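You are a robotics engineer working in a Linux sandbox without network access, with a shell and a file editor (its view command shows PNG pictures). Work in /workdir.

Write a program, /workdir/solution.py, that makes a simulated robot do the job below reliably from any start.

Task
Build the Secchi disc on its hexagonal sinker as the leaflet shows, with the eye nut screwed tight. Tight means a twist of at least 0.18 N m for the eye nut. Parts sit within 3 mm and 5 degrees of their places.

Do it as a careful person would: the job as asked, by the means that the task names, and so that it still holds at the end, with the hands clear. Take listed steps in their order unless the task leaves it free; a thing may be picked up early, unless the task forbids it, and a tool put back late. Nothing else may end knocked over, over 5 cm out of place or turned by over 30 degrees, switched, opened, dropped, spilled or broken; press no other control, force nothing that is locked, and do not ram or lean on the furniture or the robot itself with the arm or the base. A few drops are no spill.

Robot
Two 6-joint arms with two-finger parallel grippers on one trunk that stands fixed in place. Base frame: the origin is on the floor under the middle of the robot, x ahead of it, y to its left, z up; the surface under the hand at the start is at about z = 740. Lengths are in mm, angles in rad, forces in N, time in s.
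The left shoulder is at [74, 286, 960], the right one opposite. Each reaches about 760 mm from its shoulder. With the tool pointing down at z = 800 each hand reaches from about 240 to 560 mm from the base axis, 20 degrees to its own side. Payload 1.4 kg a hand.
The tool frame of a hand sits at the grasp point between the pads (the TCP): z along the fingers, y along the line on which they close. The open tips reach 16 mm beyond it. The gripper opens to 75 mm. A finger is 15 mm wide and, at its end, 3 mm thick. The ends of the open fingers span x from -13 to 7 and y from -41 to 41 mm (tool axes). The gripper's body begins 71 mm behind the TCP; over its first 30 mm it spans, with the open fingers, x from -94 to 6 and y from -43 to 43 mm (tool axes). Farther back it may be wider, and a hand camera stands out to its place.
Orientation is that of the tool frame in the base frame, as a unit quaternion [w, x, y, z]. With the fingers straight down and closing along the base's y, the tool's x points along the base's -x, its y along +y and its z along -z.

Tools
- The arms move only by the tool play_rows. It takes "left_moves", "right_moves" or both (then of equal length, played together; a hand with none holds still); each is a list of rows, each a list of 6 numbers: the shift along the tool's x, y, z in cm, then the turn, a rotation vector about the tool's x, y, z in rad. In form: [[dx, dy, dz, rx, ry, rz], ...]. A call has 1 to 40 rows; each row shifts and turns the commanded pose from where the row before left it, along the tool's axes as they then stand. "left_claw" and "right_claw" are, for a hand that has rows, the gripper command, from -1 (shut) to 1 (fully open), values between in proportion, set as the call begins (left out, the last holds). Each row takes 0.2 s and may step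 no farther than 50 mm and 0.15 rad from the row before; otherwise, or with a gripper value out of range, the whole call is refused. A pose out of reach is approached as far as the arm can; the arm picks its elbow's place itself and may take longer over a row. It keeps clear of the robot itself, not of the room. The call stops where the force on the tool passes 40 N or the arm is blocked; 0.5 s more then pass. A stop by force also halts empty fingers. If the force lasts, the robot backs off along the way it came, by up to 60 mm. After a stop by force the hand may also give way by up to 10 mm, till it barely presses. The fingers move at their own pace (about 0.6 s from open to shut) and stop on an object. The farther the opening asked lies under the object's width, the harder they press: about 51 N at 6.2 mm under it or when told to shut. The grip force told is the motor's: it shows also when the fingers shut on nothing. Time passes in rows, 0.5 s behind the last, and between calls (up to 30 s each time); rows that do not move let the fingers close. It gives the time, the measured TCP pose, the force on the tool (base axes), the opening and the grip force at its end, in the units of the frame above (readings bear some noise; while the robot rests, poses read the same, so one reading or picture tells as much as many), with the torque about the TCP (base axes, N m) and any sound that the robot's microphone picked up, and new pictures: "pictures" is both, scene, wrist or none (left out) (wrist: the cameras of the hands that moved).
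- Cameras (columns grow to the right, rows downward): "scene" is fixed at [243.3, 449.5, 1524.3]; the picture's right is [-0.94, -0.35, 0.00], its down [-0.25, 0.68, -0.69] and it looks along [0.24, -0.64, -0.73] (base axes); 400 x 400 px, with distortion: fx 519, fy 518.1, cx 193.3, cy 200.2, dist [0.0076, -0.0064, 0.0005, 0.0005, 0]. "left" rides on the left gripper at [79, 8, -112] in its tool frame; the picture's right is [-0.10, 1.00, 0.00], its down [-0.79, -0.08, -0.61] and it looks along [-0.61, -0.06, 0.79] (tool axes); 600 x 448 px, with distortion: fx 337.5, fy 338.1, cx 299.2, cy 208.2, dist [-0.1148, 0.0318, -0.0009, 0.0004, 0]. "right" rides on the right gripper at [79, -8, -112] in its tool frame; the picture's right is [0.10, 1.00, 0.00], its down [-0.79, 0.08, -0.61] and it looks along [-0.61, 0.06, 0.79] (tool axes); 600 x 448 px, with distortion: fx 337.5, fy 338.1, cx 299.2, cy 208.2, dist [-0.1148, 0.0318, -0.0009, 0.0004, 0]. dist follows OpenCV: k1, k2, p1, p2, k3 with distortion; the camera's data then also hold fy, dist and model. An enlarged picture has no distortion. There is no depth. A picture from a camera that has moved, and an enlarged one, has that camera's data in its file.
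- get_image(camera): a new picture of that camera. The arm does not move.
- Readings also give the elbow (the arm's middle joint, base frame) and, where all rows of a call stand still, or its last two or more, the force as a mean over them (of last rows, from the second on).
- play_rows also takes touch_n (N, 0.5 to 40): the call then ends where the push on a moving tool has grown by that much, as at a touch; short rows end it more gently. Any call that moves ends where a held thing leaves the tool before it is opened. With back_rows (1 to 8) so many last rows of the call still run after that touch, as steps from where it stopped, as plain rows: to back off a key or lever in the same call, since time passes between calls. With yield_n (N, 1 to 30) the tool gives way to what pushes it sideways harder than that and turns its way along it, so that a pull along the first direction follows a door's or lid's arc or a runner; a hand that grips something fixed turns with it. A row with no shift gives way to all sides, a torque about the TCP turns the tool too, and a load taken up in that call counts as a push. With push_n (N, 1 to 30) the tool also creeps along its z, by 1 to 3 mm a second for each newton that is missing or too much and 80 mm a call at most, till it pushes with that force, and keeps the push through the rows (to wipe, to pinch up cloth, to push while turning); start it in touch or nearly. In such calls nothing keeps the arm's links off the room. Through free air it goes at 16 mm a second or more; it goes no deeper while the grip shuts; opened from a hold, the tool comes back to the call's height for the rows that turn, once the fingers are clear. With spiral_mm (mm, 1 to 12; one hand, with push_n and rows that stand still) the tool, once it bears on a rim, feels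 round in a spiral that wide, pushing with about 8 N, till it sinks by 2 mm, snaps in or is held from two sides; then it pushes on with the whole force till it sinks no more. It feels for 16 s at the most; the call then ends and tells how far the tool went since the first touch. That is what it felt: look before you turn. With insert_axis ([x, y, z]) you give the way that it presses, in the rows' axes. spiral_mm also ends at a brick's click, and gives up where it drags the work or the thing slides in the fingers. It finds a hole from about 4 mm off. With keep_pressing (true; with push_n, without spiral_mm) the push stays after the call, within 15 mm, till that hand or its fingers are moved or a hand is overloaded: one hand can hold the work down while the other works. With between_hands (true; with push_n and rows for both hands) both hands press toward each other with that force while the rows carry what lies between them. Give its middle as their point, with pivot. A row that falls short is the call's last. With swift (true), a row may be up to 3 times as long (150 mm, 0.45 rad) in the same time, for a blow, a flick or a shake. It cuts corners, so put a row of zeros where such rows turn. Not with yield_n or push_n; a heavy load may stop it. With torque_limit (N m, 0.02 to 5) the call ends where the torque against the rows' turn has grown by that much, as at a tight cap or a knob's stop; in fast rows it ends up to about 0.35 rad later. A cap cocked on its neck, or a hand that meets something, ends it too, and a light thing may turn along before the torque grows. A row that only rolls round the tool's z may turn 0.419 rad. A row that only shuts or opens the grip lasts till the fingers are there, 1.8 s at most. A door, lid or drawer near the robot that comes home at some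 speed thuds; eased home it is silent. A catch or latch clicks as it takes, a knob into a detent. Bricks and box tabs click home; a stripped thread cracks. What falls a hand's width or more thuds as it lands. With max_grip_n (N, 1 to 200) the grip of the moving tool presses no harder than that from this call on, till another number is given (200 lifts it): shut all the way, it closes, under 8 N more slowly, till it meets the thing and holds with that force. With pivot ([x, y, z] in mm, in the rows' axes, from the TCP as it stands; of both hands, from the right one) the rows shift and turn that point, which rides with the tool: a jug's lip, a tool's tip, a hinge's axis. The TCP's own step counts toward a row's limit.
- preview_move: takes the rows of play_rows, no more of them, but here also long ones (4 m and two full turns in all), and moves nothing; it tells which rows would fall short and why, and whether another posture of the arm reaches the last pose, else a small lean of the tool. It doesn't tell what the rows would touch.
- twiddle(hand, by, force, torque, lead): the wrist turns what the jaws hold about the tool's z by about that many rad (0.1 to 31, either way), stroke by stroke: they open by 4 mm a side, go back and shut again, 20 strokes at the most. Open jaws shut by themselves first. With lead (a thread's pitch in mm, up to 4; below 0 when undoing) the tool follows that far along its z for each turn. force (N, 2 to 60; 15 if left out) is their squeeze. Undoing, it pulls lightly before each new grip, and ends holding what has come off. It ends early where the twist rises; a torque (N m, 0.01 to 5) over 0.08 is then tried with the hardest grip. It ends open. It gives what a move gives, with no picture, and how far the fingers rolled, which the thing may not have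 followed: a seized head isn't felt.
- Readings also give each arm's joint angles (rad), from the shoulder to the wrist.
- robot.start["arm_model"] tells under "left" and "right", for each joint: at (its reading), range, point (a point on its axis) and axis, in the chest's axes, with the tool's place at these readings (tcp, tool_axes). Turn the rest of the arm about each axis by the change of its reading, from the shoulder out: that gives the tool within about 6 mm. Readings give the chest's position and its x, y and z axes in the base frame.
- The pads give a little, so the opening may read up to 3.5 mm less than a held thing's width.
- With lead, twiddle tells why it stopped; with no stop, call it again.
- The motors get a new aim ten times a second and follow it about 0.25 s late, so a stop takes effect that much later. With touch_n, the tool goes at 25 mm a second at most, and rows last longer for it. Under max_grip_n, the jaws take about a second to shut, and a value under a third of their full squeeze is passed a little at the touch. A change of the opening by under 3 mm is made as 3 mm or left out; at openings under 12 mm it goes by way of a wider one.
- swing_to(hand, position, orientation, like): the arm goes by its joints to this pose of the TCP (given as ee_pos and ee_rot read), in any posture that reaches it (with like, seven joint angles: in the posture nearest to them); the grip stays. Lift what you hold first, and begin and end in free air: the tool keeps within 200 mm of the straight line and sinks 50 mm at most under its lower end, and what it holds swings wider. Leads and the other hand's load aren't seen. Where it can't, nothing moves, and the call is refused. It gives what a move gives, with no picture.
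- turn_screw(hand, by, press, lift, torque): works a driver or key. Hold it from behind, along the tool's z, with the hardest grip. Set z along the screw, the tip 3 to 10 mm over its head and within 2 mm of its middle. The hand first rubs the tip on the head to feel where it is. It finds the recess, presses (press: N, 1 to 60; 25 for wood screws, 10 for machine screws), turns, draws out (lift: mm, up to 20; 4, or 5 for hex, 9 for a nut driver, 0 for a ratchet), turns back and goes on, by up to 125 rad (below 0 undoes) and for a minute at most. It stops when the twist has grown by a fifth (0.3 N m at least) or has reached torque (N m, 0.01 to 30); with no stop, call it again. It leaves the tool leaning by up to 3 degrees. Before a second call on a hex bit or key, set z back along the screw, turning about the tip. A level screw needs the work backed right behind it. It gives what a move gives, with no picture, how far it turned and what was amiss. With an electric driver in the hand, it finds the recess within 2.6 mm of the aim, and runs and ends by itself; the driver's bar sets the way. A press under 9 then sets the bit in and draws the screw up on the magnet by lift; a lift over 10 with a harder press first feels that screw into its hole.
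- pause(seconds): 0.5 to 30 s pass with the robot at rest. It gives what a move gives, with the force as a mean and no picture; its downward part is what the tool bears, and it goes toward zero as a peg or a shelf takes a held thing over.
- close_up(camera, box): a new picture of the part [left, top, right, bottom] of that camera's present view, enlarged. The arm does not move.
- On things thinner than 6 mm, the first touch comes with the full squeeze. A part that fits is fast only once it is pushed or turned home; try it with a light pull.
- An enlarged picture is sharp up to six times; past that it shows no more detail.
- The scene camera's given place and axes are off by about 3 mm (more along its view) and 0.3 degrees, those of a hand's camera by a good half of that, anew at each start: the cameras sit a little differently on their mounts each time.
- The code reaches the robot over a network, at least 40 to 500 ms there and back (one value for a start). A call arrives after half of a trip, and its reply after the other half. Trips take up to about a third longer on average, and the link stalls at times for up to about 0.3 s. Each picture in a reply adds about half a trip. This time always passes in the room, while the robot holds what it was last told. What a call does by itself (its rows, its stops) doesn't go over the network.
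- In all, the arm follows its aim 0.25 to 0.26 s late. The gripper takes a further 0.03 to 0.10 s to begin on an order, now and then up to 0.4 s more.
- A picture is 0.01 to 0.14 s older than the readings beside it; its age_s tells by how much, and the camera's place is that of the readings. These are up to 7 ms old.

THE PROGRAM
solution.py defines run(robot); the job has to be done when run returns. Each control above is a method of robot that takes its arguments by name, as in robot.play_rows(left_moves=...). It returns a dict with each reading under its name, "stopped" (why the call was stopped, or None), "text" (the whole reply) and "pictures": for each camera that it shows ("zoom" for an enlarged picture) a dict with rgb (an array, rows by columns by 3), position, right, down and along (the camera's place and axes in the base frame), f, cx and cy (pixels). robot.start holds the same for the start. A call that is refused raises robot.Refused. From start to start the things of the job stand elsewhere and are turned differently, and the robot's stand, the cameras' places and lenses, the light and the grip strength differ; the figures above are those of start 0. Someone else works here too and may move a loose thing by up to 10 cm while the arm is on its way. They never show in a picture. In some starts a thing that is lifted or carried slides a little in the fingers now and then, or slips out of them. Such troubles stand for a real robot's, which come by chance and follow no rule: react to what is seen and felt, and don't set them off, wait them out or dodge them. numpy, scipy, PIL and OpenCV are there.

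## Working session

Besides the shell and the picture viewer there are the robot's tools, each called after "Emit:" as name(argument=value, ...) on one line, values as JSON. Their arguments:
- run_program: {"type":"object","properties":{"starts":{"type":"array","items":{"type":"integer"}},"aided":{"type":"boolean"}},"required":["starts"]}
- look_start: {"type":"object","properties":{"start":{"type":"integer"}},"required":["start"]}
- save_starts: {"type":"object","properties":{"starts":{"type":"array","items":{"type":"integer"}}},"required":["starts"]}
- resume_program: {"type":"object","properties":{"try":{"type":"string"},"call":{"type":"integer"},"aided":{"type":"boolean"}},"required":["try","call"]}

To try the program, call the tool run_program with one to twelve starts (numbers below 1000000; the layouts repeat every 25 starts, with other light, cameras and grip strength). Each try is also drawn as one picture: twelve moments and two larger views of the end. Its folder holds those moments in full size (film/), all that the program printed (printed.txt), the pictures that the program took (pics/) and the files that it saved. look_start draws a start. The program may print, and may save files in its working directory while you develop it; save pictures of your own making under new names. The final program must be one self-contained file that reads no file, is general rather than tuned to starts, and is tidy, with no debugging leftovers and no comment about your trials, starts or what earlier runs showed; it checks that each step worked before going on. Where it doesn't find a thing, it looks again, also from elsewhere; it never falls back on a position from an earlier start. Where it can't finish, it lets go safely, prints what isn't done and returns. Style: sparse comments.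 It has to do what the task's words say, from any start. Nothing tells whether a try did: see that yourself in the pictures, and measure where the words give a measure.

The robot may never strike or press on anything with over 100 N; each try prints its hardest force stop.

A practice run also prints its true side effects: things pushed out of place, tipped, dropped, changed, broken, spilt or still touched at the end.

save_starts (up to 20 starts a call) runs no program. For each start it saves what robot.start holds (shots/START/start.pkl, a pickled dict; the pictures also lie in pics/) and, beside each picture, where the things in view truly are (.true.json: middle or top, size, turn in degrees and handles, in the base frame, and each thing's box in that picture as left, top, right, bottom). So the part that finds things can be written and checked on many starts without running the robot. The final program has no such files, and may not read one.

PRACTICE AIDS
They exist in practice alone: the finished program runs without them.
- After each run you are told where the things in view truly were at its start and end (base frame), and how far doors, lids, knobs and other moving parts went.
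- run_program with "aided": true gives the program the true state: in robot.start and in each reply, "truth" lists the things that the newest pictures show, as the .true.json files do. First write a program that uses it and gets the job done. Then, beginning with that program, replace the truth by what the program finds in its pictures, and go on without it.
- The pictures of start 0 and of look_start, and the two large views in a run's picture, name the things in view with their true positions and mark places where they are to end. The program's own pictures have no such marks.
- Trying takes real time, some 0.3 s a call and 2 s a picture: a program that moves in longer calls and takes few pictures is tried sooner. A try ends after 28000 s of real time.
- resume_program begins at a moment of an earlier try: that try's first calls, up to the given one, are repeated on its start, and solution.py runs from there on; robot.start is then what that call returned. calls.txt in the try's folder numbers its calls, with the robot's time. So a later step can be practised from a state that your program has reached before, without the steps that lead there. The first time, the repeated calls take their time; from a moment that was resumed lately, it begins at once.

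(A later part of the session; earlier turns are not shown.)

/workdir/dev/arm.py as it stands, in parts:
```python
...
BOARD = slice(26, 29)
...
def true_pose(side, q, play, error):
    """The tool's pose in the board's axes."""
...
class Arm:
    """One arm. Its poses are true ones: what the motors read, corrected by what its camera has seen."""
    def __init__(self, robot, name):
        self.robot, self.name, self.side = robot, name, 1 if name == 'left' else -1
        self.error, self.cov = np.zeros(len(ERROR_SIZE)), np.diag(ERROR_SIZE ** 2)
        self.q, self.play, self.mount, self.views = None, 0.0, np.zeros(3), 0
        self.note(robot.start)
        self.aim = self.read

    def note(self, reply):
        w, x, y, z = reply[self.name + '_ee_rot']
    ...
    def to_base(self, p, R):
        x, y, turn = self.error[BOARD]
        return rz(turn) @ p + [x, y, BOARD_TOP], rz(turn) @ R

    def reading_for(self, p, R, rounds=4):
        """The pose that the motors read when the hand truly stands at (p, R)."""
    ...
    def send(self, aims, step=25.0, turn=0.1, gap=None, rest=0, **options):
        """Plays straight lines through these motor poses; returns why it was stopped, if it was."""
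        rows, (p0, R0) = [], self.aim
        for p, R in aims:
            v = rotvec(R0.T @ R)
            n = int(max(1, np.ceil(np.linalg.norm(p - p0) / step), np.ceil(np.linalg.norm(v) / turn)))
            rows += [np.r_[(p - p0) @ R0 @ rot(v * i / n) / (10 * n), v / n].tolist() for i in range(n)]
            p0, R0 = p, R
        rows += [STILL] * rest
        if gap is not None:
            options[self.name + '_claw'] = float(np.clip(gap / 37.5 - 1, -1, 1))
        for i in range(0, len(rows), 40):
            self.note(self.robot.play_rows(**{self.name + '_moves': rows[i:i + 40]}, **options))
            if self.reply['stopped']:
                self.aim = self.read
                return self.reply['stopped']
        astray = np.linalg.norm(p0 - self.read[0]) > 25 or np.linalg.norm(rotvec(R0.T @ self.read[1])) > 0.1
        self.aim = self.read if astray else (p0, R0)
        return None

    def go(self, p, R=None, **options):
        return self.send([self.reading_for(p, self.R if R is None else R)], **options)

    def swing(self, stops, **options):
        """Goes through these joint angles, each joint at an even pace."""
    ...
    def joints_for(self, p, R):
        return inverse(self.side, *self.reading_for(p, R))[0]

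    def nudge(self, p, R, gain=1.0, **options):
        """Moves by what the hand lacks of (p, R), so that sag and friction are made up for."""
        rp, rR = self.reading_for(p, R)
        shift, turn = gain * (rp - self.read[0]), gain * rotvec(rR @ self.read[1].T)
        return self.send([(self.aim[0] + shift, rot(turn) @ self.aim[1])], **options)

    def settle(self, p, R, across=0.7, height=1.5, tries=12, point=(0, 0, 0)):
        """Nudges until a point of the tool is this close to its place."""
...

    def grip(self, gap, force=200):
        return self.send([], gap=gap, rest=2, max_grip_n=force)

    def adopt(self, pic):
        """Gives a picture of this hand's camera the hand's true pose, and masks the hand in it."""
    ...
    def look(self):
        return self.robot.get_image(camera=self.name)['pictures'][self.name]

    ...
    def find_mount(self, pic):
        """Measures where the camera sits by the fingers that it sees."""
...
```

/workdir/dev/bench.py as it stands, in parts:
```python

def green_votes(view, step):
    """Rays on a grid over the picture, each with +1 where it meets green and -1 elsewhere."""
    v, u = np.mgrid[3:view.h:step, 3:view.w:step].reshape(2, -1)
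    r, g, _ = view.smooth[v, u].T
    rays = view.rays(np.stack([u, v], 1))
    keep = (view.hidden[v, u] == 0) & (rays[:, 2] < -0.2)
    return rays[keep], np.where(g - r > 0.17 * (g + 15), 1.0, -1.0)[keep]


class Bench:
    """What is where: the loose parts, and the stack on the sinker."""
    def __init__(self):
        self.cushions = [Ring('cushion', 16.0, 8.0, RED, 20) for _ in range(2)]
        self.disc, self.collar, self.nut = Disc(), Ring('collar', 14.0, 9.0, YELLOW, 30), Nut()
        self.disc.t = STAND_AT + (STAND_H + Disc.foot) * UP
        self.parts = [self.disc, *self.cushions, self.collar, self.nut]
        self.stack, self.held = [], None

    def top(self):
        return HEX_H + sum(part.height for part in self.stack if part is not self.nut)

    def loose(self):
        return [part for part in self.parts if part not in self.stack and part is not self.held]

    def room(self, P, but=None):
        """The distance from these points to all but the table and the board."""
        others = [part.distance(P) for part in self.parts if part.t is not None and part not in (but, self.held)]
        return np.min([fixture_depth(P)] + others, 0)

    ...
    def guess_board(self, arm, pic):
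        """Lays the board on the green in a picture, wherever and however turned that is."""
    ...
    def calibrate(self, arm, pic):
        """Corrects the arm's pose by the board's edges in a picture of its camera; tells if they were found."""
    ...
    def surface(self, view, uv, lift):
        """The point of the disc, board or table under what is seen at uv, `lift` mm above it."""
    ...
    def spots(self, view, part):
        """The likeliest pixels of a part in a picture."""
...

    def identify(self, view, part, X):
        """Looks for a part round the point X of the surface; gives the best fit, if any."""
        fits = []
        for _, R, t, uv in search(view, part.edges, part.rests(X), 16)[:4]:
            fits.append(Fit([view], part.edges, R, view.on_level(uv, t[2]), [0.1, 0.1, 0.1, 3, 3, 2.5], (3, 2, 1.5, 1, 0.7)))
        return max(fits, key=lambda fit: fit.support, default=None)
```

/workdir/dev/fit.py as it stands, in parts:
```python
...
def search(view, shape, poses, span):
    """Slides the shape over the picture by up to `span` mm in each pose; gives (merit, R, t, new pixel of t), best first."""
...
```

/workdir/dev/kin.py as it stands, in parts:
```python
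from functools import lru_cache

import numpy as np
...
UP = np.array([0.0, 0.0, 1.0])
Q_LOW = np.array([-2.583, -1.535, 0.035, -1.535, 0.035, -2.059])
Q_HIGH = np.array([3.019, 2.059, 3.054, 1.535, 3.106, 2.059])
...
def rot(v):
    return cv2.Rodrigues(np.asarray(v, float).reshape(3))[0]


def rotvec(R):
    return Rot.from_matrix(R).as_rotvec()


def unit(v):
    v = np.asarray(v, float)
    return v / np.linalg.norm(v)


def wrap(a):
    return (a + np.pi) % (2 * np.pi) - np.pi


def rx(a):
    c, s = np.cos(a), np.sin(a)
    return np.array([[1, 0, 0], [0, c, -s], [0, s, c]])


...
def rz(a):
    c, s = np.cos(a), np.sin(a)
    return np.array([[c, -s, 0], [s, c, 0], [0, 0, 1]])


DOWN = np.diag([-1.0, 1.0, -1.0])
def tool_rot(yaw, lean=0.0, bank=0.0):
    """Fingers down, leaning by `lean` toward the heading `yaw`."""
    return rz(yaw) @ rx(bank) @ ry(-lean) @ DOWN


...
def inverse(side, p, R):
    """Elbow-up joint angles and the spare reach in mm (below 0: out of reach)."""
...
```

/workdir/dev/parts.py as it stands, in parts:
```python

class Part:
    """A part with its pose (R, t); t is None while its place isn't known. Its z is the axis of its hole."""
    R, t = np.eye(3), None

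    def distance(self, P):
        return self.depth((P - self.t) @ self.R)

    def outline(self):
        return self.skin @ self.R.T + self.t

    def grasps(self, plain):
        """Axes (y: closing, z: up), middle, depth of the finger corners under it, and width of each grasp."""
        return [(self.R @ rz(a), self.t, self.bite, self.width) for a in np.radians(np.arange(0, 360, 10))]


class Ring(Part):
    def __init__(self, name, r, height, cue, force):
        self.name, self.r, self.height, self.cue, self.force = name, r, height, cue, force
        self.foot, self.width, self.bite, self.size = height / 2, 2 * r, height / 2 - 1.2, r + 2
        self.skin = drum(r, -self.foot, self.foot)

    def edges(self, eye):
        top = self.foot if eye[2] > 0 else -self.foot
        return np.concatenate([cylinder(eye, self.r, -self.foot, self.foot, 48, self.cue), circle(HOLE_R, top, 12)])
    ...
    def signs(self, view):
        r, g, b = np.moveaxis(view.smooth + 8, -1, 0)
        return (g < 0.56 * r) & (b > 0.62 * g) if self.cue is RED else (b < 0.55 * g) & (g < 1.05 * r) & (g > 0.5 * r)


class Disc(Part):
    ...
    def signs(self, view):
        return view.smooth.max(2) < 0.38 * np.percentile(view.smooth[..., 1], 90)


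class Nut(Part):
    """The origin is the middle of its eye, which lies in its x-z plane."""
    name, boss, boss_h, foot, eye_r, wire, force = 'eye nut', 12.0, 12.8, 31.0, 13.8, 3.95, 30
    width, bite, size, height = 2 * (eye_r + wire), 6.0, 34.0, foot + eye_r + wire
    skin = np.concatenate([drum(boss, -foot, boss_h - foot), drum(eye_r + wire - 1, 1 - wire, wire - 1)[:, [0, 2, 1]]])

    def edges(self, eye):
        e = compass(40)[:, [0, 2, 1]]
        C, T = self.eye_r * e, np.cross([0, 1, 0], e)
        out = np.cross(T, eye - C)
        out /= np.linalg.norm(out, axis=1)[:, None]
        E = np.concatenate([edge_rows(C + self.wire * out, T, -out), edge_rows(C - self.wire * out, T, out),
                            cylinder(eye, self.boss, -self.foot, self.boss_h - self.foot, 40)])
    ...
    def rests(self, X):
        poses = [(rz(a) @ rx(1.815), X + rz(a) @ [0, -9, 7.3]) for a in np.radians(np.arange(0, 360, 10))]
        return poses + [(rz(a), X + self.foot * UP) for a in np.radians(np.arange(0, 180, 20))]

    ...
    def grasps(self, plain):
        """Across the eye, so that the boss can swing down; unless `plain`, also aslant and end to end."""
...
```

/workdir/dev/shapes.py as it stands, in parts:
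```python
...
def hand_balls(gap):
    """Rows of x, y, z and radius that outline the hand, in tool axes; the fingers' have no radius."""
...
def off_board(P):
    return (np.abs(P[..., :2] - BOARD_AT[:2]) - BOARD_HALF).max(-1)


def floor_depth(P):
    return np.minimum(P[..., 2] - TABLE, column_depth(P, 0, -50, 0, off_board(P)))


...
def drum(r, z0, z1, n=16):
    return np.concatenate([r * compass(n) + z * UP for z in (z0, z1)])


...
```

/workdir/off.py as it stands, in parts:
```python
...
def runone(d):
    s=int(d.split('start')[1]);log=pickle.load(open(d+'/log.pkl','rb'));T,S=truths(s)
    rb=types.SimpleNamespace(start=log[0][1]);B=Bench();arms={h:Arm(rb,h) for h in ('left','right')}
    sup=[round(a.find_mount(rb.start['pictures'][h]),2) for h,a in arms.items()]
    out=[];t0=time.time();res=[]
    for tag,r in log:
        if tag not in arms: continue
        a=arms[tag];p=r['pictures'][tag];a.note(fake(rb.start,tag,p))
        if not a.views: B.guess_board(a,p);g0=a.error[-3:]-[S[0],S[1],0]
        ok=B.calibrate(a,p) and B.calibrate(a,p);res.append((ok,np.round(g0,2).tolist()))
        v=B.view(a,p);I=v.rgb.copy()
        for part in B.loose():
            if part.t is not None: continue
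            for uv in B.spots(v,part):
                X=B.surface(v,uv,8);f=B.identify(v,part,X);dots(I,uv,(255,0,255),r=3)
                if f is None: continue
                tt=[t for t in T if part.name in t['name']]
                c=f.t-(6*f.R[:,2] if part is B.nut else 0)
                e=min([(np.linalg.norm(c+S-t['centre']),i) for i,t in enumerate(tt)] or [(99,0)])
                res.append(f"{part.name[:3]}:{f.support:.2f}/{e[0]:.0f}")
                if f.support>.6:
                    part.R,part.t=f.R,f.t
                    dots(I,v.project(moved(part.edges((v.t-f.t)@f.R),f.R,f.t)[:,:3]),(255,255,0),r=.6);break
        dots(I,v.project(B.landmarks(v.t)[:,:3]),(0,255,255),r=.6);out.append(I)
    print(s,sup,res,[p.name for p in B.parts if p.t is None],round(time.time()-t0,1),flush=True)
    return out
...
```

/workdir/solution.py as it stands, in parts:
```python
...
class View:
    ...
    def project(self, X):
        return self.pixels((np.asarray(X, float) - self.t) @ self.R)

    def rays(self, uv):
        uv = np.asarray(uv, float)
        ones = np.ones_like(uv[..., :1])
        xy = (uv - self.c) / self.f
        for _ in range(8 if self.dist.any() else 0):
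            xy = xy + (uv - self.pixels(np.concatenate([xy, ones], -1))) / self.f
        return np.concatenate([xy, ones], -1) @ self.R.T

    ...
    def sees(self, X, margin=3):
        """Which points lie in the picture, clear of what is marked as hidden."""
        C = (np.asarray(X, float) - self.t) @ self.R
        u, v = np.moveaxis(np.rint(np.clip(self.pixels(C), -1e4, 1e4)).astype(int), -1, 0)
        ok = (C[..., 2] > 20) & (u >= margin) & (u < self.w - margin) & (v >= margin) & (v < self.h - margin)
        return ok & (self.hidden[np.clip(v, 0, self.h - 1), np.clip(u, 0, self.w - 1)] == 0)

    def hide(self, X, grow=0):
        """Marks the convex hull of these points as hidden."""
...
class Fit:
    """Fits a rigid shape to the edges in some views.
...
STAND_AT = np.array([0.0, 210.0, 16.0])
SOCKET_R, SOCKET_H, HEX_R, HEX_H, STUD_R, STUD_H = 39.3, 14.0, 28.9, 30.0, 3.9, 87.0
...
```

```bash
cd /workdir; python3 - <<'E'
s=open('dev/parts.py').read()
a=s.index('class Part');b=s.index('    def distance')
s=s[:a]+'''class Part:
    """A part with its pose (R, t), which rides with the hand that holds it; t is None while it isn't found."""
    hand, pose, rest_tilts = None, (np.eye(3), None), (0.0,)

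    @property
    def R(self):
        return self.pose[0] if self.hand is None else self.hand.R @ self.pose[0]

    @property
    def t(self):
        return self.pose[1] if self.hand is None else self.hand.p + self.hand.R @ self.pose[1]

    def put(self, R, t, hand=None):
        self.hand, self.pose = hand, (R, t) if hand is None else (hand.R.T @ R, (t - hand.p) @ hand.R)

    def lose(self):
        self.put(np.eye(3), None)

    def sole(self):
        """The mouth of its hole, whose axis is the part's z."""
        return self.t - self.foot * self.R[:, 2]

'''+s[b:]
s=s.replace("""    skin = np.concatenate([drum(boss,""","""    rest_tilts = (1.815, 0.0)
    skin = np.concatenate([drum(boss,""").replace("rx(1.815)","rx(self.rest_tilts[0])")
open('dev/parts.py','w').write(s)
s=open('dev/bench.py').read()
s=s.replace("self.disc.t = STAND_AT + (STAND_H + Disc.foot) * UP","self.disc.put(np.eye(3), STAND_AT + (STAND_H + Disc.foot) * UP)")
s=s.replace("""        self.stack, self.held = [], None
""","""        self.stack = []

    @property
    def held(self):
        return next((part for part in self.parts if part.hand is not None), None)
""")
s=s.replace("""    def identify(""","""    def gone(self, view, part):
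        \"\"\"Whether the picture shows a part's place without the part.\"\"\"
        X = part.t + 0.7 * (part.outline() - part.t)
        if not view.sees(X).all():
            return False
        inside = np.zeros_like(view.hidden)
        view.hide(X, 0, inside)
        return part.signs(view)[inside > 0].mean() < 0.08

    def cover(self, view, part, X):
        \"\"\"Masks what stands between the camera and a part at X.\"\"\"
        disc = self.disc
        if part is not disc and disc.t is not None and (X - disc.t) @ disc.R[:, 2] < Disc.face - 3:
            view.hide(disc.outline(), 2)
        if np.linalg.norm(view.t[:2] - X[:2]) > np.linalg.norm(view.t[:2]) + 20:
            for hull in (drum(SOCKET_R - 2, 0, SOCKET_H), drum(HEX_R, 0, HEX_H), drum(STUD_R, 0, STUD_H)):
                view.hide(hull)
        return view

    def identify(""")
open('dev/bench.py','w').write(s)
s=open('off.py').read()
s=s.replace("part.R,part.t=f.R,f.t","part.put(f.R,f.t)")
open('off.py','w').write(s)
E
cat > dev/plan.py <<'E'


HOVER = 45.0
LEANS = (0.0, 0.2, 0.35, 0.5, 0.63, 0.75)
Grasp = namedtuple('Grasp', 'merit arm p R width gap')


def tipped(R, axis, tilt=0.0):
    """The tool's axes R, turned as little as it takes to give `axis` of the tool this tilt from upright."""
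    a = R @ axis
    return rot(unit(np.cross(a, UP) + [1e-9, 0, 0]) * (np.arccos(np.clip(a[2], -1, 1)) - tilt)) @ R


def heading(R):
    return np.arctan2(-R[0, 1], R[1, 1])


def lean_of(up):
    """The lean at which this direction of the tool points up."""
    return np.arctan2(-up[0], -up[2])


class Planner:
    """Chooses poses and paths that the arms reach and that keep clear of what is on the bench."""

    def __init__(self, bench):
        self.bench = bench

    def ease(self, arm, p, R):
        """How much reach the arm has to spare at a pose, in about mm; below 0 it is out of reach."""
        base_p, base_R = arm.to_base(p, R)
        q, spare = inverse(arm.side, base_p, base_R)
        camera = base_p + base_R @ CAMERA_AT
        if spare < -25 or abs(q[5]) > 2.15 or (camera[2] < 1000 and camera[0] < 205):
            return -25.0
        q, spare = inverse(arm.side, *arm.reading_for(p, R, 2))
        return min(spare - 10, 250 * (np.minimum(q - Q_LOW, Q_HIGH - q).min() - 0.06), 50.0)

    def clearance(self, p, R, gap, part=None):
        """The hand's distance from all things, but for the fingers' from the floor and from `part`, which comes second."""
        balls = hand_balls(round(gap))
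        P, r = balls[:, :3] @ R.T + p, balls[:, 3]
        near = floor_depth(P) - r
        if part is not None and part.hand is None:
            near = np.minimum(near, part.distance(P) - r)
        return min((self.bench.room(P, part) - r).min(), near[r > 0].min()), near[r == 0].min()

    def freedom(self, arm, p, R):
        """The distance of a hand and its load from all things."""
        free, part = min(self.clearance(p, R, arm.gap)), self.bench.held
        if part is not None:
            Rh, th = part.pose
            P = (part.skin @ Rh.T + th) @ R.T + p
            if part is self.bench.nut:
                P = np.r_[P, [p + R @ th - part.size * UP]]
            free = min(free, self.bench.room(P).min(), floor_depth(P).min())
        return free

    def route(self, arm, p, R):
        """The joint angles at the corners of the lowest clear way to a pose."""
        def joints(p, R):
            return np.clip(arm.joints_for(p, R), Q_LOW + 0.03, Q_HIGH - 0.03)
        goal, routes = joints(p, R), []
        enough = min(14, self.freedom(arm, arm.p, arm.R) - 1, self.freedom(arm, p, R) - 1)
        low = min(arm.p[2], p[2])
        for level in low + np.array([0, 25, 50, 80, 115, 150, 200]):
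            stops = [joints(np.r_[arm.p[:2], level], arm.R)] if level > arm.p[2] + 5 else []
            stops += [joints(np.r_[p[:2], level], R), goal] if level > p[2] + 5 else [goal]
            free = np.inf
            for a, b in zip([arm.q] + stops, stops):
                for k in np.linspace(0, 1, int(np.abs(b - a).max() / 0.035) + 2)[1:]:
                    free = min(free, self.freedom(arm, *true_pose(arm.side, a + k * (b - a), 0, arm.error)))
            routes.append((free, stops))
            if free >= enough:
                break
        return max(routes, key=lambda route: route[0])

    def vantage(self, arm, X, swerve=0.0, distance=330.0):
        """A pose from which the hand's camera sees X past the finger tips."""
        for far in (distance, 0.8 * distance):
            for lean in (-0.1, 0.05, 0.2, 0.35, 0.5, 0.7):
                R = tool_rot(arm.bearing(X) + swerve, lean)
                p = X - R @ (CAMERA_AT + far * unit([-0.42, 0, 0.9]))
                if self.ease(arm, p, R) > 12 and self.freedom(arm, p, R) > 25:
                    return p, R
        return None

    def grasp(self, arms, part, onward, plain=False):
        """The best grasp of a part; `onward` rates what can be done with it afterwards."""
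        options = []
        for G, middle, bite, width in part.grasps(plain):
            for lean in LEANS:
                R = G @ tool_rot(0, lean)
                p = middle + G @ [-6 * (1 - lean / 0.785), 0, -bite] - R @ FINGER_CORNER
                eases = {arm: min(self.ease(arm, p + h * UP, R) for h in (0, HOVER)) for arm in arms}
                if max(eases.values()) < 0:
                    continue
                for gap in (width + 14, width + 8):
                    lift = max(0.0, 0.8 - min(self.clearance(p, R, gap, part)[1], self.clearance(p, R, width)[1] if part.hand else 9))
                    p_up = p + lift * UP
                    clear = min(self.clearance(p_up + h * UP, R, g, part)[0] for h, g in ((0, gap), (0, width), (10, gap), (25, gap)))
                    for arm, ease in eases.items():
                        if lift < 3 and clear > 1 and ease >= 0:
                            merit = (2 * min(clear, 8) + 0.3 * ease - 8 * abs(lean - 0.5) - 3 * lift + 0.8 * (gap - width)
                                     - 3 * abs(wrap(heading(R) - arm.bearing(p))) - min(2.0, 8 * np.linalg.norm(rotvec(R @ arm.R.T))))
                            options.append(Grasp(merit, arm, p_up, R, width, gap))
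                    if clear > 8:
                        break
        best = None
        for g in sorted(options, key=lambda g: -g.merit)[:60]:
            if best is not None and g.merit <= best.merit:
                break
            merit = g.merit + onward(g.arm, g.R, (g.R.T @ part.R, (part.t - g.p) @ g.R), g.gap)
            if merit > (-np.inf if best is None else best.merit):
                best = g._replace(merit=merit)
        return best

    def at_stud(self, arm, part, R, hold, gap):
        """The best tool axes for threading a part that is held like this, with their merit (0 at best)."""
        Rh, th = hold
        sole, level = th - part.foot * Rh[:, 2], tipped(R, Rh[:, 2])
        if part is self.bench.disc:
            spin = -np.arctan2(*(level @ Rh)[1::-1, 0])
            turns = [(spin + a, 0.0) for a in (0, np.pi)]
        else:
            turns = [(arm.bearing(np.zeros(3)) - heading(level) + a, 3 * abs(a)) for a in (0, -0.3, 0.3, -0.6, 0.6, -0.9, 0.9)]
        best = -np.inf, None
        for turn, cost in turns:
            if -cost > best[0]:
                R = rz(turn) @ level
                places = [z * UP - R @ sole for z in (STUD_H + 16, self.bench.top())]
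                ease = min(self.ease(arm, p, R) for p in places)
                clear = self.clearance(places[1] + 10 * UP, R, gap, part)[0] + 0 if ease >= 0 else 0
                merit = 0.3 * (ease - 50) + min(clear - 8, 0) - cost
                if ease >= 0 and clear > 3 and merit > best[0]:
                    best = merit, R
        return best

    def spot(self, arm, part):
        """A pose that lays the held part on a free place where the disc won't cover it."""
        Rh, th = part.pose
        grid = np.mgrid[-190:61:25, -330:161:25, 0:1].reshape(3, -1).T.astype(float)
        grid[off_board(grid) > 0, 2] = TABLE
        space = np.minimum(self.bench.room(grid + 10 * UP), np.abs(off_board(grid)) + 15) - min(part.size, 34)
        keep = (space > 20) & (np.linalg.norm(grid[:, :2], axis=1) > COVERED + 25)
        costs = 0.03 * np.linalg.norm(grid - part.t, axis=1) - 0.2 * np.minimum(space, 50)
        best = -np.inf, None
        for tilt in part.rest_tilts:
            level = tipped(arm.R, Rh[:, 2], tilt)
            for cost, X in sorted(zip(costs[keep], grid[keep]), key=lambda item: item[0]):
                if 15 - cost < best[0]:
                    break
                ahead = heading(level) if tilt == 0 else np.arctan2(*(level @ Rh)[1::-1, 2])
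                for turn in (0, np.pi):
                    R = rz(arm.bearing(X) - ahead + turn) @ level
                    lowest = min(((part.skin @ Rh.T + th) @ R[2]).min(), (hand_balls(round(arm.gap))[:20, :3] @ R[2]).min())
                    p = np.r_[X[:2] - (R @ th)[:2], X[2] + 1.0 - lowest]
                    ease = min(self.ease(arm, p + h * UP, R) for h in (0, HOVER))
                    if ease >= 0 and 0.3 * ease - cost > best[0] and self.clearance(p, R, arm.gap + 14)[0] > 6:
                        best = 0.3 * ease - cost, (p, R)
            if best[1] is not None:
                break
        return best[1]

    def in_air(self, arm, part, lean):
        """A free pose of this lean, near and low."""
        grid = np.mgrid[-240:41:35, -330:331:55, 70:191:30].reshape(3, -1).T.astype(float)
        for X in sorted(grid, key=lambda X: np.linalg.norm(X - part.t) + 2 * X[2]):
            R = tool_rot(arm.bearing(X), lean)
            p = X - R @ part.pose[1]
            if self.ease(arm, p, R) > 5 and self.freedom(arm, p, R) > 25:
                return p, R
        return None

    def sweep(self, arm, eye):
        """The merit, lean and first and last heading of the longest stroke round the stud."""
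        best = 0.0, 0.5, 0.0, 0.0
        for lean in (0.45, 0.55, 0.65, 0.75, 0.85):
            ends = []
            for way in (1, -1):
                yaw = arm.bearing(eye)
                for _ in range(13):
                    p, R = wrench_pose(eye, yaw + 0.09 * way, lean)
                    if self.ease(arm, p, R) < 8 or self.clearance(p, R, 54, self.bench.nut)[0] < 8:
                        break
                    yaw += 0.09 * way
                ends.append(yaw)
            merit = ends[0] - ends[1] - 0.8 * abs(lean - 0.5)
            if merit > best[0]:
                best = merit, lean, *ends
        return best


def wrench_pose(eye, yaw, lean):
    """The pose whose pads lie on the faces of the nut's eye, above its boss."""
    R = tool_rot(yaw, lean)
    return eye + rz(yaw) @ [-4 * (1 - lean / 0.785), 0, -11.5] - R @ FINGER_CORNER, R
E
cat > dev/job.py <<'E'


class Trouble(Exception):
    pass


class Job:
    def __init__(self, robot):
        self.robot, self.bench = robot, Bench()
        self.plan = Planner(self.bench)
        self.arms = [Arm(robot, 'right'), Arm(robot, 'left')]
        self.arm, self.tight = None, False

    # Moving

    def park(self):
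        arm, self.arm = self.arm, None
        if arm is not None:
            self.travel(arm, *true_pose(arm.side, arm.home, 0, arm.error))
            self.arm = None

    def travel(self, arm, p, R):
        if arm is not self.arm:
            self.park()
        self.arm = arm
        free, stops = self.plan.route(arm, p, R)
        log('travel', arm.name, p, round(free, 1), len(stops))  # dbg
        if free < -2:
            raise Trouble('no clear way for the %s hand' % arm.name)
        for q in stops:
            if arm.swing([q], rest=1):
                raise Trouble('the %s hand was stopped on its way' % arm.name)

    def rise(self, height):
        self.arm.go(self.arm.p + height * UP, step=10, rest=1)

    def let_go(self):
        arm, part = self.arm, self.bench.held
        if part is not None:
            part.put(part.R, part.t)
        arm.grip(min(75, arm.gap + 12))

    # Looking

    def scan(self):
        """Corrects the arm by a picture, notes which parts have gone from their places and looks for missing ones."""
        arm, bench = self.arm, self.bench
        pic = arm.look()
        bench.calibrate(arm, pic)
        view = bench.view(arm, pic)
        for part in bench.loose():
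            if part.t is not None and bench.gone(bench.cover(bench.view(arm, pic), part, part.t), part):
                log('gone', part.name)  # dbg
                part.lose()
        for part in bench.loose():
            for uv in bench.spots(view, part) if part.t is None else ():
                X = bench.surface(view, uv, 8)
                fit = bench.identify(self.zoom(part, X + 8 * UP, 22), part, X)
                log('spot', part.name, X, fit and (round(fit.support, 2), fit.t, fit.R[:, 2]))  # dbg
                if fit is not None and fit.support > SURE:
                    part.put(fit.R, fit.t)
                    break

    def zoom(self, part, X, margin=10):
        view = self.arm.adopt(self.arm.zoom(X, part.size + margin))
        if self.bench.held not in (None, part):
            view.hide(self.bench.held.outline(), 4)
        return self.bench.cover(view, part, X)

    def visit(self, X, swerve=0.0, distance=330.0, arms=None):
        """Looks at X with the hand that gets there best."""
        for arm in arms or sorted(self.arms, key=lambda arm: abs(arm.bearing(X)) - 0.3 * (arm is self.arm)):
            pose = self.plan.vantage(arm, np.array(X, float), swerve * arm.side, distance)
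            if pose is not None:
                self.travel(arm, *pose)
                return self.scan()

    def find_board(self):
        for arm in sorted(self.arms, key=lambda arm: abs(arm.read[0][1])):
            arm.find_mount(self.robot.start['pictures'][arm.name])
            arm.swing([arm.home], gap=75)
        for arm, partner in (self.arms[::-1], self.arms):
            for x, y, yaw in ((340, 190, 0.2), (300, 60, 0.0), (340, 330, -0.1), (260, 200, 0.4)):
                arm.swing([inverse(arm.side, np.array([x, arm.side * y, 980.0]), tool_rot(-arm.side * yaw))[0]], rest=1)
                pic = arm.look()
                if self.bench.guess_board(arm, pic) and self.bench.calibrate(arm, pic) and self.bench.calibrate(arm, pic):
                    break
            else:
                arm.swing([arm.home])
                raise Trouble('the board was not found')
            self.arm = arm
            self.scan()
            self.visit([0, 100 * (arm.side > 0), 0], 0.3, 270, [arm])
            self.park() if arm.side > 0 else None

    def find(self, *parts):
        """Looks from one place after another until these parts are found."""
        places = [(0, -200), (-20, -40), (-130, -120), (0, 110), (-20, -340), (-150, 100), (-170, -300), (-40, 330)]
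        for swerve, (x, y) in product((0.0, 0.5, -0.5), places):
            missing = [part.name for part in parts if part.t is None]
            if not missing:
                return
            self.visit([x, y, 0], swerve)
        raise Trouble('not found: ' + ', '.join(missing))

    def measure(self, part):
        """Refits a lying part in an enlarged picture; if it isn't there, it counts as lost."""
        view = self.zoom(part, part.t)
        fit = Fit([view], part.edges, part.R, part.t, [0.06, 0.06, 0.1, 2.5, 2.5, 1.2], (4, 3, 2, 1.2, 0.7, 0.5))
        if fit.support < SURE:
            fit = self.bench.identify(view, part, self.bench.surface(view, view.project(part.t), 6))
        log('measure', part.name, fit and (round(fit.support, 2), fit.t, fit.t - part.t, fit.R[:, 2]), truly(self, part))  # dbg
        if fit is None or fit.support < SURE:
            part.lose()
            return False
        part.put(fit.R, fit.t)
        return True

    def measure_held(self):
        """Refits the held part in an enlarged picture."""
        arm, part = self.arm, self.bench.held
        if arm.gap < 5:
            part.lose()
            raise Trouble('the %s slipped out' % part.name)
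        view, T = self.zoom(part, part.t), np.kron(np.eye(2), arm.R)
        give = 0.1 if part is self.bench.nut else 0.02
        cov = T @ np.diag(np.square([give, 0.08, give, 1.5, 0.6, 1.5])) @ T.T
        fit = Fit([view], part.edges, part.R, part.t, cov, (3, 2, 1.2, 0.7, 0.5))
        if fit.support < GOOD:
            swings = np.arange(-3.1, 3.1, 0.15) if part is self.bench.nut else np.arange(-0.75, 0.8, 0.125)
            for _, R, t, uv in search(view, part.edges, [(rot(a * arm.R[:, 1]) @ part.R, part.t) for a in swings], 9)[:4]:
                t = view.t + view.rays(uv) * ((t - view.t) @ view.R[:, 2])
                other = Fit([view], part.edges, R, t, 3 * cov, (3, 2, 1.2, 0.7, 0.5))
                fit = other if other.support > fit.support + 0.02 else fit
        log('held', part.name, round(fit.support, 2), (fit.t - arm.p) @ arm.R, fit.R[:, 2] @ arm.R, arm.gap, fit.t, truly(self, part))  # dbg
        if fit.support < 0.45:
            raise Trouble('the %s is not in the fingers as it should be' % part.name)
        part.put(fit.R, fit.t, arm)

    # Handling

    def pick(self, part, onward, plain=False):
        """Takes a part with a grasp that suits `onward`; tells whether there is one."""
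        measured = False
        for _ in range(6):
            self.find(part)
            g = self.plan.grasp(self.arms, part, onward, plain)
            if g is None:
                return False
            arm = g.arm
            log('grasp', part.name, arm.name, round(g.merit, 1), g.p, round(heading(g.R) - arm.bearing(g.p), 2), round(lean_of(g.R[2]), 2), g.gap)  # dbg
            if measured and np.linalg.norm(g.p + HOVER * UP - arm.p) < 15 and np.linalg.norm(rotvec(g.R @ arm.R.T)) < 0.2:
                break
            self.travel(arm, g.p + HOVER * UP, g.R)
            arm.grip(75)
            self.scan()
            measured = part.t is not None and self.measure(part)
        else:
            raise Trouble('the %s keeps moving' % part.name)
        planned = part.t
        for height in (14, 0):
            p = g.p + (part.t - planned) * [1, 1, 0] + height * UP
            stopped = arm.go(p, g.R, step=8, gap=g.gap) if height else arm.lower(p, g.R)
            arm.settle(p, g.R, 0.8, 2.0 if height else 0.8, point=FINGER_CORNER)
            if height:
                self.bench.calibrate(arm, arm.look())
            if stopped or not self.measure(part) or np.linalg.norm(part.t - planned) > 6:
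                raise Trouble('the %s is not where it was' % part.name)
        p = g.p + (part.t - planned) * [1, 1, 0.5]
        arm.settle(p, g.R, 1.2, 0.9, point=FINGER_CORNER)
        log('close', arm.p - p, arm.force)  # dbg
        arm.grip(0, 1 if plain else part.force)
        log('gap', arm.gap, arm.reply[arm.name + '_gripper_force'], arm.p - p)  # dbg
        if not -5 < arm.gap - g.width < 3:
            arm.grip(g.gap)
            raise Trouble('the fingers missed the %s' % part.name)
        part.put(part.R, part.t, arm)
        arm.go(p + HOVER * UP, g.R, step=5, rest=1)
        self.measure_held()
        return True

    def set_aside(self):
        arm, part = self.arm, self.bench.held
        pose = self.plan.spot(arm, part)
        if pose is None:
            raise Trouble('no free place for the %s' % part.name)
        self.travel(arm, pose[0] + 30 * UP, pose[1])
        self.scan()
        arm.lower(*pose)
        arm.settle(*pose, 3, 0.8, 5)
        self.let_go()
        self.rise(HOVER)
        self.scan()
        if part.t is not None:
            self.measure(part)

    def move_aside(self, part):
        if not self.pick(part, lambda *_: 0.0):
            raise Trouble('no way to take the %s' % part.name)
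        self.set_aside()

    def hang_nut(self):
        """Rocks the lightly pinched nut, whose boss sinks by its weight, until it can be held upright."""
        arm, nut = self.arm, self.bench.nut
        for _ in range(5):
            upright, lean = lean_of(nut.pose[0][:, 2]), lean_of(arm.R[2])
            log('hang', np.degrees([upright, lean]))  # dbg
            if 0.42 < upright < 0.92:
                arm.grip(0, nut.force)
                return self.measure_held()
            lag = max(abs(wrap(upright - lean)), 0.8)
            pose = self.plan.in_air(arm, nut, np.clip(0.66 - lag if upright > 0.66 else 0.66 + lag, -0.5, 1.7))
            if pose is None:
                break
            self.travel(arm, *pose)
            self.measure_held()
        raise Trouble('the eye nut does not swing upright')

    def pose_for(self, X, R):
        """The tool's pose, near the axes R, that holds the part upright with the mouth of its hole at X."""
        part = self.bench.held
        Rh, th = part.pose
        R = tipped(R, Rh[:, 2])
        if part is self.bench.disc:
            R = rz(-wrap(2 * np.arctan2(*(R @ Rh)[1::-1, 0])) / 2) @ R
        return X - R @ (th - part.foot * Rh[:, 2]), R

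    def press_down(self, xy, z, R, step):
        """Lowers the held part's mouth to z, step by step over xy; stops where it sinks no more."""
        arm, part = self.arm, self.bench.held
        idle = 0.0
        while part.sole()[2] > z + 0.7 and idle < 15:
            before = part.sole()[2]
            down = np.clip(before - z, 1.5, step)
            stopped = arm.nudge(*self.pose_for(np.r_[xy, before - down], R), gain=(0.6, 0.6, 1), step=4)
            idle = max(0.0, idle + down - (before - part.sole()[2]))
            log('down', part.sole(), arm.aim[0] - arm.read[0], arm.force, round(idle, 1), arm.gap)  # dbg
            if stopped or arm.gap < 5:
                break

    def thread(self):
        """Puts the held part over the stud and lowers it as far as it goes."""
        arm, part, bench = self.arm, self.bench.held, self.bench
        _, R = self.plan.at_stud(arm, part, arm.R, part.pose, arm.gap + 12)
        if R is None:
            raise Trouble('the %s cannot be brought to the stud as it is held' % part.name)
        self.travel(arm, *self.pose_for((STUD_H + 18) * UP, R))
        bench.calibrate(arm, arm.look())
        self.measure_held()
        for offset in ((0, 0), (1.6, 0), (-1.6, 0), (0, 1.5), (0, -1.5), (3.2, 0), (-3.2, 0), (1.8, 2), (-1.8, -2), (1.8, -2), (-1.8, 2)):
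            xy = rz(heading(R))[:2, :2] @ offset
            for _ in range(3):
                arm.settle(*self.pose_for(np.r_[xy, STUD_H + 4], R), 0.5, 1.5, point=(part.sole() - arm.p) @ arm.R)
                bench.calibrate(arm, arm.look())
                self.measure_held()
                if np.linalg.norm(part.sole()[:2] - xy) < 0.7 and part.R[2, 2] > np.cos(0.03):
                    break
            self.press_down(xy, STUD_H - 4.5, R, 2.5)
            self.measure_held()
            log('try', offset, part.sole())  # dbg
            if part.sole()[2] < STUD_H - 3:
                break
            arm.go(*self.pose_for(np.r_[xy, STUD_H + 6], R), step=4)
        else:
            raise Trouble('the %s does not find the stud' % part.name)
        if part is not bench.nut:
            self.press_down(xy, bench.top() + 1, R, 7)
        self.let_go()
        bench.stack.append(part)
        self.rise(max(25, STUD_H + 30 - arm.p[2]) if part is not bench.nut else 45)

    def check_stack(self):
        """Measures the top part on the stud; one that isn't there is taken off the list."""
        bench, part = self.bench, self.bench.stack.pop()
        seat = bench.top() if part is not bench.nut else part.sole()[2]
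        bench.stack.append(part)
        part.put(tipped(part.R, UP), (seat + part.foot) * UP)
        bench.calibrate(self.arm, self.arm.look())
        found = self.measure(part)
        if not found or np.linalg.norm(part.sole() - seat * UP) > 3.5 or part.R[2, 2] < np.cos(0.09):
            bench.stack.pop()
            raise Trouble('the %s does not sit on the stud' % part.name)

    def mount(self, part):
        def onward(arm, R, hold, gap):
            if part is self.bench.nut:
                return 0.3 * (self.plan.ease(arm, *wrench_pose((STUD_H + 40) * UP, arm.bearing(np.zeros(3)), 0.66)) - 50)
            return self.plan.at_stud(arm, part, R, hold, gap)[0]
        if not self.pick(part, onward, plain=part is self.bench.nut):
            self.move_aside(part)
            raise Trouble('the %s had to be moved first' % part.name)
        if part is self.bench.nut:
            self.hang_nut()
        self.thread()
        self.check_stack()

    # Screwing

    def twist(self):
        return self.arm.reply[self.arm.name + '_ft_torque'][2]

    def tighten(self, eye, yaw, last, lean):
        """Turns on in small steps with the hardest grip; gives the heading at which it is tight or runs free."""
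        arm = self.arm
        arm.grip(0)
        for _ in range(22):
            if yaw < last - 0.1:
                break
            yaw -= 0.025
            arm.turn_about(eye, -0.025)
            log('tighten', round(yaw, 2), self.twist(), arm.gap, arm.force, arm.reply.get('sound'))  # dbg
            if self.twist() > TIGHT:
                self.tight = True
                arm.go(*arm.slack())
                break
        return yaw

    def screw(self):
        bench, nut = self.bench, self.bench.nut
        sweeps = {arm: self.plan.sweep(arm, nut.t) for arm in self.arms}
        arm = max(self.arms, key=lambda arm: sweeps[arm][0] + 0.25 * (arm is self.arm))
        _, lean, first, last = sweeps[arm]
        log('sweep', arm.name, sweeps[arm])  # dbg
        self.travel(arm, *wrench_pose(nut.t + HOVER * UP, (first + last) / 2, lean))
        arm.grip(54)
        bench.calibrate(arm, arm.look())
        arm.go(*wrench_pose(nut.t, (first + last) / 2, lean), step=10)
        yaw, eye = (first + last) / 2, np.array([0, 0, nut.t[2]])
        for stroke in range(30):
            arm.send([arm.reading_for(*wrench_pose(eye, a, lean)) for a in np.linspace(yaw, first, 20)[1:]], turn=0.13)
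            yaw = first
            if stroke % 4 == 0:
                bench.calibrate(arm, arm.look())
            arm.settle(*wrench_pose(eye, yaw, lean), 1.0, 1.5, point=FINGER_CORNER)
            arm.grip(0, 12)
            log('stroke', stroke, arm.gap, truly(self, nut))  # dbg
            while yaw > last + 0.01 and not self.tight:
                if arm.gap > 10 or self.twist() > 0.25:
                    yaw = self.tighten(eye, yaw, last, lean)
                    if self.tight:
                        break
                    arm.grip(0, 12)
                    if yaw < last:
                        break
                step = min(0.4, yaw - last)
                arm.send([arm.reading_for(*wrench_pose(eye, a, lean)) for a in np.linspace(yaw, yaw - step, 6)[1:]])
                yaw -= step
                log('turn', round(yaw, 2), self.twist(), arm.gap, arm.force, arm.p - wrench_pose(eye, yaw, lean)[0], arm.reply['stopped'])  # dbg
            arm.grip(54)
            eye[2] = max(eye[2] - 0.55, bench.top() + nut.foot)
            if self.tight:
                break
        self.rise(HOVER)

    # The whole job

    def step(self):
        bench = self.bench
        cushions = [c for c in bench.cushions if c not in bench.stack]
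        if not bench.stack:
            self.find(*bench.loose())
            return self.mount(min(cushions, key=lambda c: np.linalg.norm(c.t[:2])))
        if bench.disc not in bench.stack:
            self.find(*bench.loose())
            covered = [part for part in bench.loose() if part is not bench.disc and np.linalg.norm(part.t[:2]) < COVERED]
            return self.move_aside(covered[0]) if covered else self.mount(bench.disc)
        for part in cushions + [bench.collar, bench.nut]:
            if part not in bench.stack:
                return self.mount(part)
        self.screw()

    def recover(self):
        if self.arm is not None:
            self.rise(30)
            if self.bench.held is not None:
                self.set_aside()


def run(robot):
    job = Job(robot)
    job.find_board()
    troubles = 0
    while not job.tight and troubles < 3:
        try:
            job.step()
        except Trouble as trouble:
            troubles += 1
            log('TROUBLE', trouble)  # dbg
            job.recover()
    job.park()
E
python3 - <<'E'
s=open('/workdir/dev/arm.py').read()
s=s.replace("""        self.aim = self.read

    def note""","""        self.aim, self.home = self.read, inverse(self.side, np.array([250, 430 * self.side, 980.0]), DOWN)[0]

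    def note""")
s=s.replace("""        shift, turn = gain * (rp - self.read[0]), gain * rotvec(rR @ self.read[1].T)""","""        shift, turn = gain * (rp - self.read[0]), np.min(gain) * rotvec(rR @ self.read[1].T)""")
s=s.replace("""    def grip(self""","""    def lower(self, p, R):
        \"\"\"Comes down on a pose in shrinking steps.\"\"\"
        for _ in range(10):
            above = self.p[2] - p[2]
            if above < 2.5:
                break
            if self.nudge(p + max(0.4 * above, above - 12) * UP, R, (0.7, 0.7, 1), step=5):
                return True
        return False

    def turn_about(self, X, angle):
        \"\"\"Turns the commanded pose about the upright through X.\"\"\"
        p, R = self.reading_for(X + rz(angle) @ (self.p - X), rz(angle) @ self.R)
        return self.send([(self.aim[0] + p - self.read[0], R @ self.read[1].T @ self.aim[1])], rest=2)

    def slack(self):
        return self.p, self.R

    def bearing(self, X):
        \"\"\"The heading from the arm's foot to X.\"\"\"
        x, y, _ = self.to_base(np.asarray(X, float), DOWN)[0] - [60, 300 * self.side, 0]
        return np.arctan2(y, x) - self.error[BOARD][2]

    def grip(self""")
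s=s.replace("np.linalg.norm(p0 - self.read[0]) > 25 or np.linalg.norm(rotvec(R0.T @ self.read[1])) > 0.1","np.linalg.norm(p0 - self.read[0]) > 30 or np.linalg.norm(rotvec(R0.T @ self.read[1])) > 0.15")
open('/workdir/dev/arm.py','w').write(s)
s=open('/workdir/dev/kin.py').read()
s=s.replace("from functools import lru_cache\n","from collections import namedtuple\nfrom functools import lru_cache\nfrom itertools import product\n")
open('/workdir/dev/kin.py','w').write(s)
s=open('/workdir/dev/bench.py').read()
s=s.replace("\n\ndef green_votes","""

COVERED = 135.0  # a part nearer to the stud than this can't be taken once the disc is on
SURE, GOOD = 0.6, 0.75  # shares of a shape that lie on edges
TIGHT = 0.5  # N m as read, which takes in the joints' friction


def green_votes""",1)
open('/workdir/dev/bench.py','w').write(s)
E
cat > dev/dbg.py <<'E'


import pickle, time
np.set_printoptions(precision=2, suppress=True, linewidth=200)
LAST = {}
def log(*a):
    print('[%d]' % LAST.get('n', 0), *a, flush=True)
class Spy:
    def __init__(self, robot):
        self.__dict__['r'] = robot
        self.note(robot.start)
    def note(self, r):
        T = r.get('truth')
        if isinstance(T, dict):
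            T = T.get('things', sum([v['things'] if isinstance(v, dict) else v for v in T.values()], []))
        if T:
            LAST['T'] = T
            for t in T:
                if 'board' in t['name']: LAST['board'] = t
        if r.get('sound'): log('SOUND', r['sound'])
        if r.get('stopped'): log('STOPPED', r['stopped'])
    def __getattr__(self, k):
        f = getattr(self.r, k)
        if not callable(f) or k == 'Refused': return f
        def g(**kw):
            r = f(**kw); LAST['n'] = LAST.get('n', 0) + 1; self.note(r); return r
        return g
def truly(job, part):
    if 'board' not in LAST: return ''
    b = LAST['board']; R = rz(np.radians(b['yaw'] + 90)); S = np.r_[b['centre'][:2], 748] - R @ [0, 50, 0]
    T = [t for t in LAST['T'] if (part.name if part.name != 'disc' else 'quartered') in t['name']]
    if not T or part.t is None: return 'true ?'
    t = min(T, key=lambda t: np.linalg.norm((t['centre'] - S) @ R - part.t))
    return 'true %s yaw %s tilt %s' % ((t['centre'] - S) @ R, t['yaw'], t['tilt'])
_run = run
def run(robot):
    _run(Spy(robot))
E
cat > mk.sh <<'E'
#!/bin/bash
# mk.sh [extra dev modules]  -> dev build ;  mk.sh final -> stripped build
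cd /workdir
M="kin cam fit shapes parts arm bench plan job"
if [ "$1" = final ]; then for m in $M; do cat dev/$m.py; done | grep -v '# dbg$' > solution.py
else for m in $M dbg "$@"; do cat dev/$m.py; done > solution.py; fi
python3 -c "import ast;ast.parse(open('solution.py').read())"
E
chmod +x mk.sh; ./mk.sh; wc -l solution.py
```

```text
1547 solution.py
```

Emit:
run_program(starts=[124], aided=true)

```text
start 124: the program ran to its end; ended at 375 s after 234 calls; force stops 0; side effects: none; picture: runs/017_start124/film.png
truly, at the start (base frame, mm): rubber cushion middle [430.0, -91.0, 752.0], turned -152.0 degrees; rubber cushion middle [481.0, -258.0, 744.0], turned 60.0 degrees; quartered disc middle [492.0, 190.0, 774.0], turned -90.0 degrees; brass collar middle [436.0, -149.0, 752.0], turned -121.0 degrees; eye nut middle [502.0, -149.0, 757.0], turned 135.0 degrees; hexagonal sinker middle [492.0, -20.0, 791.0], turned -90.0 degrees; green work board middle [492.0, 30.0, 757.0], turned -90.0 degrees; secchi disc leaflet middle [692.0, -25.0, 883.0], turned -90.0 degrees
truly, at the end (base frame, mm): rubber cushion middle [492.0, -20.0, 782.0], turned -147.0 degrees; rubber cushion middle [481.0, -258.0, 744.0], turned 60.0 degrees; quartered disc middle [492.0, 190.0, 774.0], turned -90.0 degrees; brass collar middle [436.0, -149.0, 752.0], turned -121.0 degrees; eye nut middle [502.0, -149.0, 757.0], turned 135.0 degrees
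al left [ 0.13  0.05 -0.08] [-0.16 -0.35 -0.08] [0.99 1.07 0.72] 0.77 368
[196] travel left [-241.73  447.15  231.1 ] 160.2 1
[197] travel right [ -66.28 -178.02  183.78] 148.4 1
[199] cal right [-0.08 -0.08  0.1 ] [-0.71  0.2   0.42] [0.82 0.96 0.57] 0.79 281
[199] travel right [-89.81 -41.41 183.78] 114.1 1
[201] cal right [ 0.03 -0.02  0.02] [-0.37  0.15  0.2 ] [0.74 0.9  0.51] 0.82 492
[201] travel right [-171.57 -119.08  192.15] 120.2 1
[203] cal right [ 0.04 -0.07  0.06] [-0.07  0.27  0.31] [0.76 0.93 0.53] 0.87 243
[203] travel right [-117.92   82.82  154.94] 118.1 1
[205] cal right [ 0.05 -0.02 -0.07] [ 0.24 -0.43  0.07] [0.8  0.95 0.56] 0.8 461
[205] travel right [ -75.9  -298.16  183.78] 81.0 1
[207] cal right [-0.01 -0.01  0.02] [ 0.25 -0.07  0.14] [0.81 0.96 0.6 ] 1.0 52
[207] travel right [-213.73   71.47  183.78] 131.3 1
[209] cal right [ 0.04  0.16 -0.02] [ 1.15 -0.22 -0.08] [0.81 0.95 0.58] 0.78 359
[209] travel right [-204.91 -277.41  192.15] 176.4 1
[211] cal right [0.01 0.11 0.04] [-0.35  0.21  0.17] [0.82 0.96 0.61] 0.93 132
[211] travel right [-245.84 -412.21  233.35] 182.7 1
[212] travel left [-76.31 309.74 192.15] 154.6 1
[214] cal left [ 0.04 -0.01 -0.02] [-0.28  0.22  0.16] [1.02 1.12 0.8 ] 0.78 238
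[214] travel left [-241.48  446.88  230.84] 157.3 1
[215] travel right [ -54.28 -243.92  183.78] 157.7 1
[217] cal right [-0.03 -0.06  0.01] [-0.39  0.45 -0.49] [0.82 0.96 0.57] 0.91 282
[217] travel right [-56.53 -99.51 183.78] 132.7 1
[219] cal right [-0.11  0.01 -0.02] [-0.48  0.2  -0.01] [0.74 0.9  0.51] 0.79 306
[219] travel right [-153.23 -154.48  192.15] 139.8 1
[221] cal right [-0.02  0.   -0.03] [ 0.37 -1.6   0.05] [0.75 0.9  0.55] 0.84 185
[221] travel right [-40.86  -3.91 154.94] 53.8 1
[223] cal right [ 0.11 -0.02  0.07] [-0.98  1.67 -0.3 ] [0.78 0.95 0.54] 0.79 350
[223] travel right [ -85.42 -364.42  183.78] 62.9 1
[225] cal right [-0.05  0.03  0.05] [ 0.35  0.52 -0.59] [0.78 0.95 0.57] 0.75 342
[225] travel right [-160.46   30.96  183.78] 122.0 1
[227] cal right [ 0.11 -0.01 -0.06] [ 0.4   0.48 -0.28] [0.8  0.95 0.57] 0.77 350
[227] travel right [-207.87 -317.16  192.15] 141.5 1
[229] cal right [ 0.03 -0.   -0.1 ] [ 0.7  -0.1   0.27] [0.81 0.95 0.61] 0.86 113
[229] travel right [-246.26 -412.35  233.46] 184.4 1
[230] travel left [-76.66 349.62 192.15] 159.0 1
[232] cal left [ 0.05  0.03 -0.02] [-0.1  -0.01 -0.03] [1.02 1.1  0.7 ] 0.8 291
[232] TROUBLE not found: cushion
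[233] travel left [-241.61  447.01  230.81] 192.2 1
```

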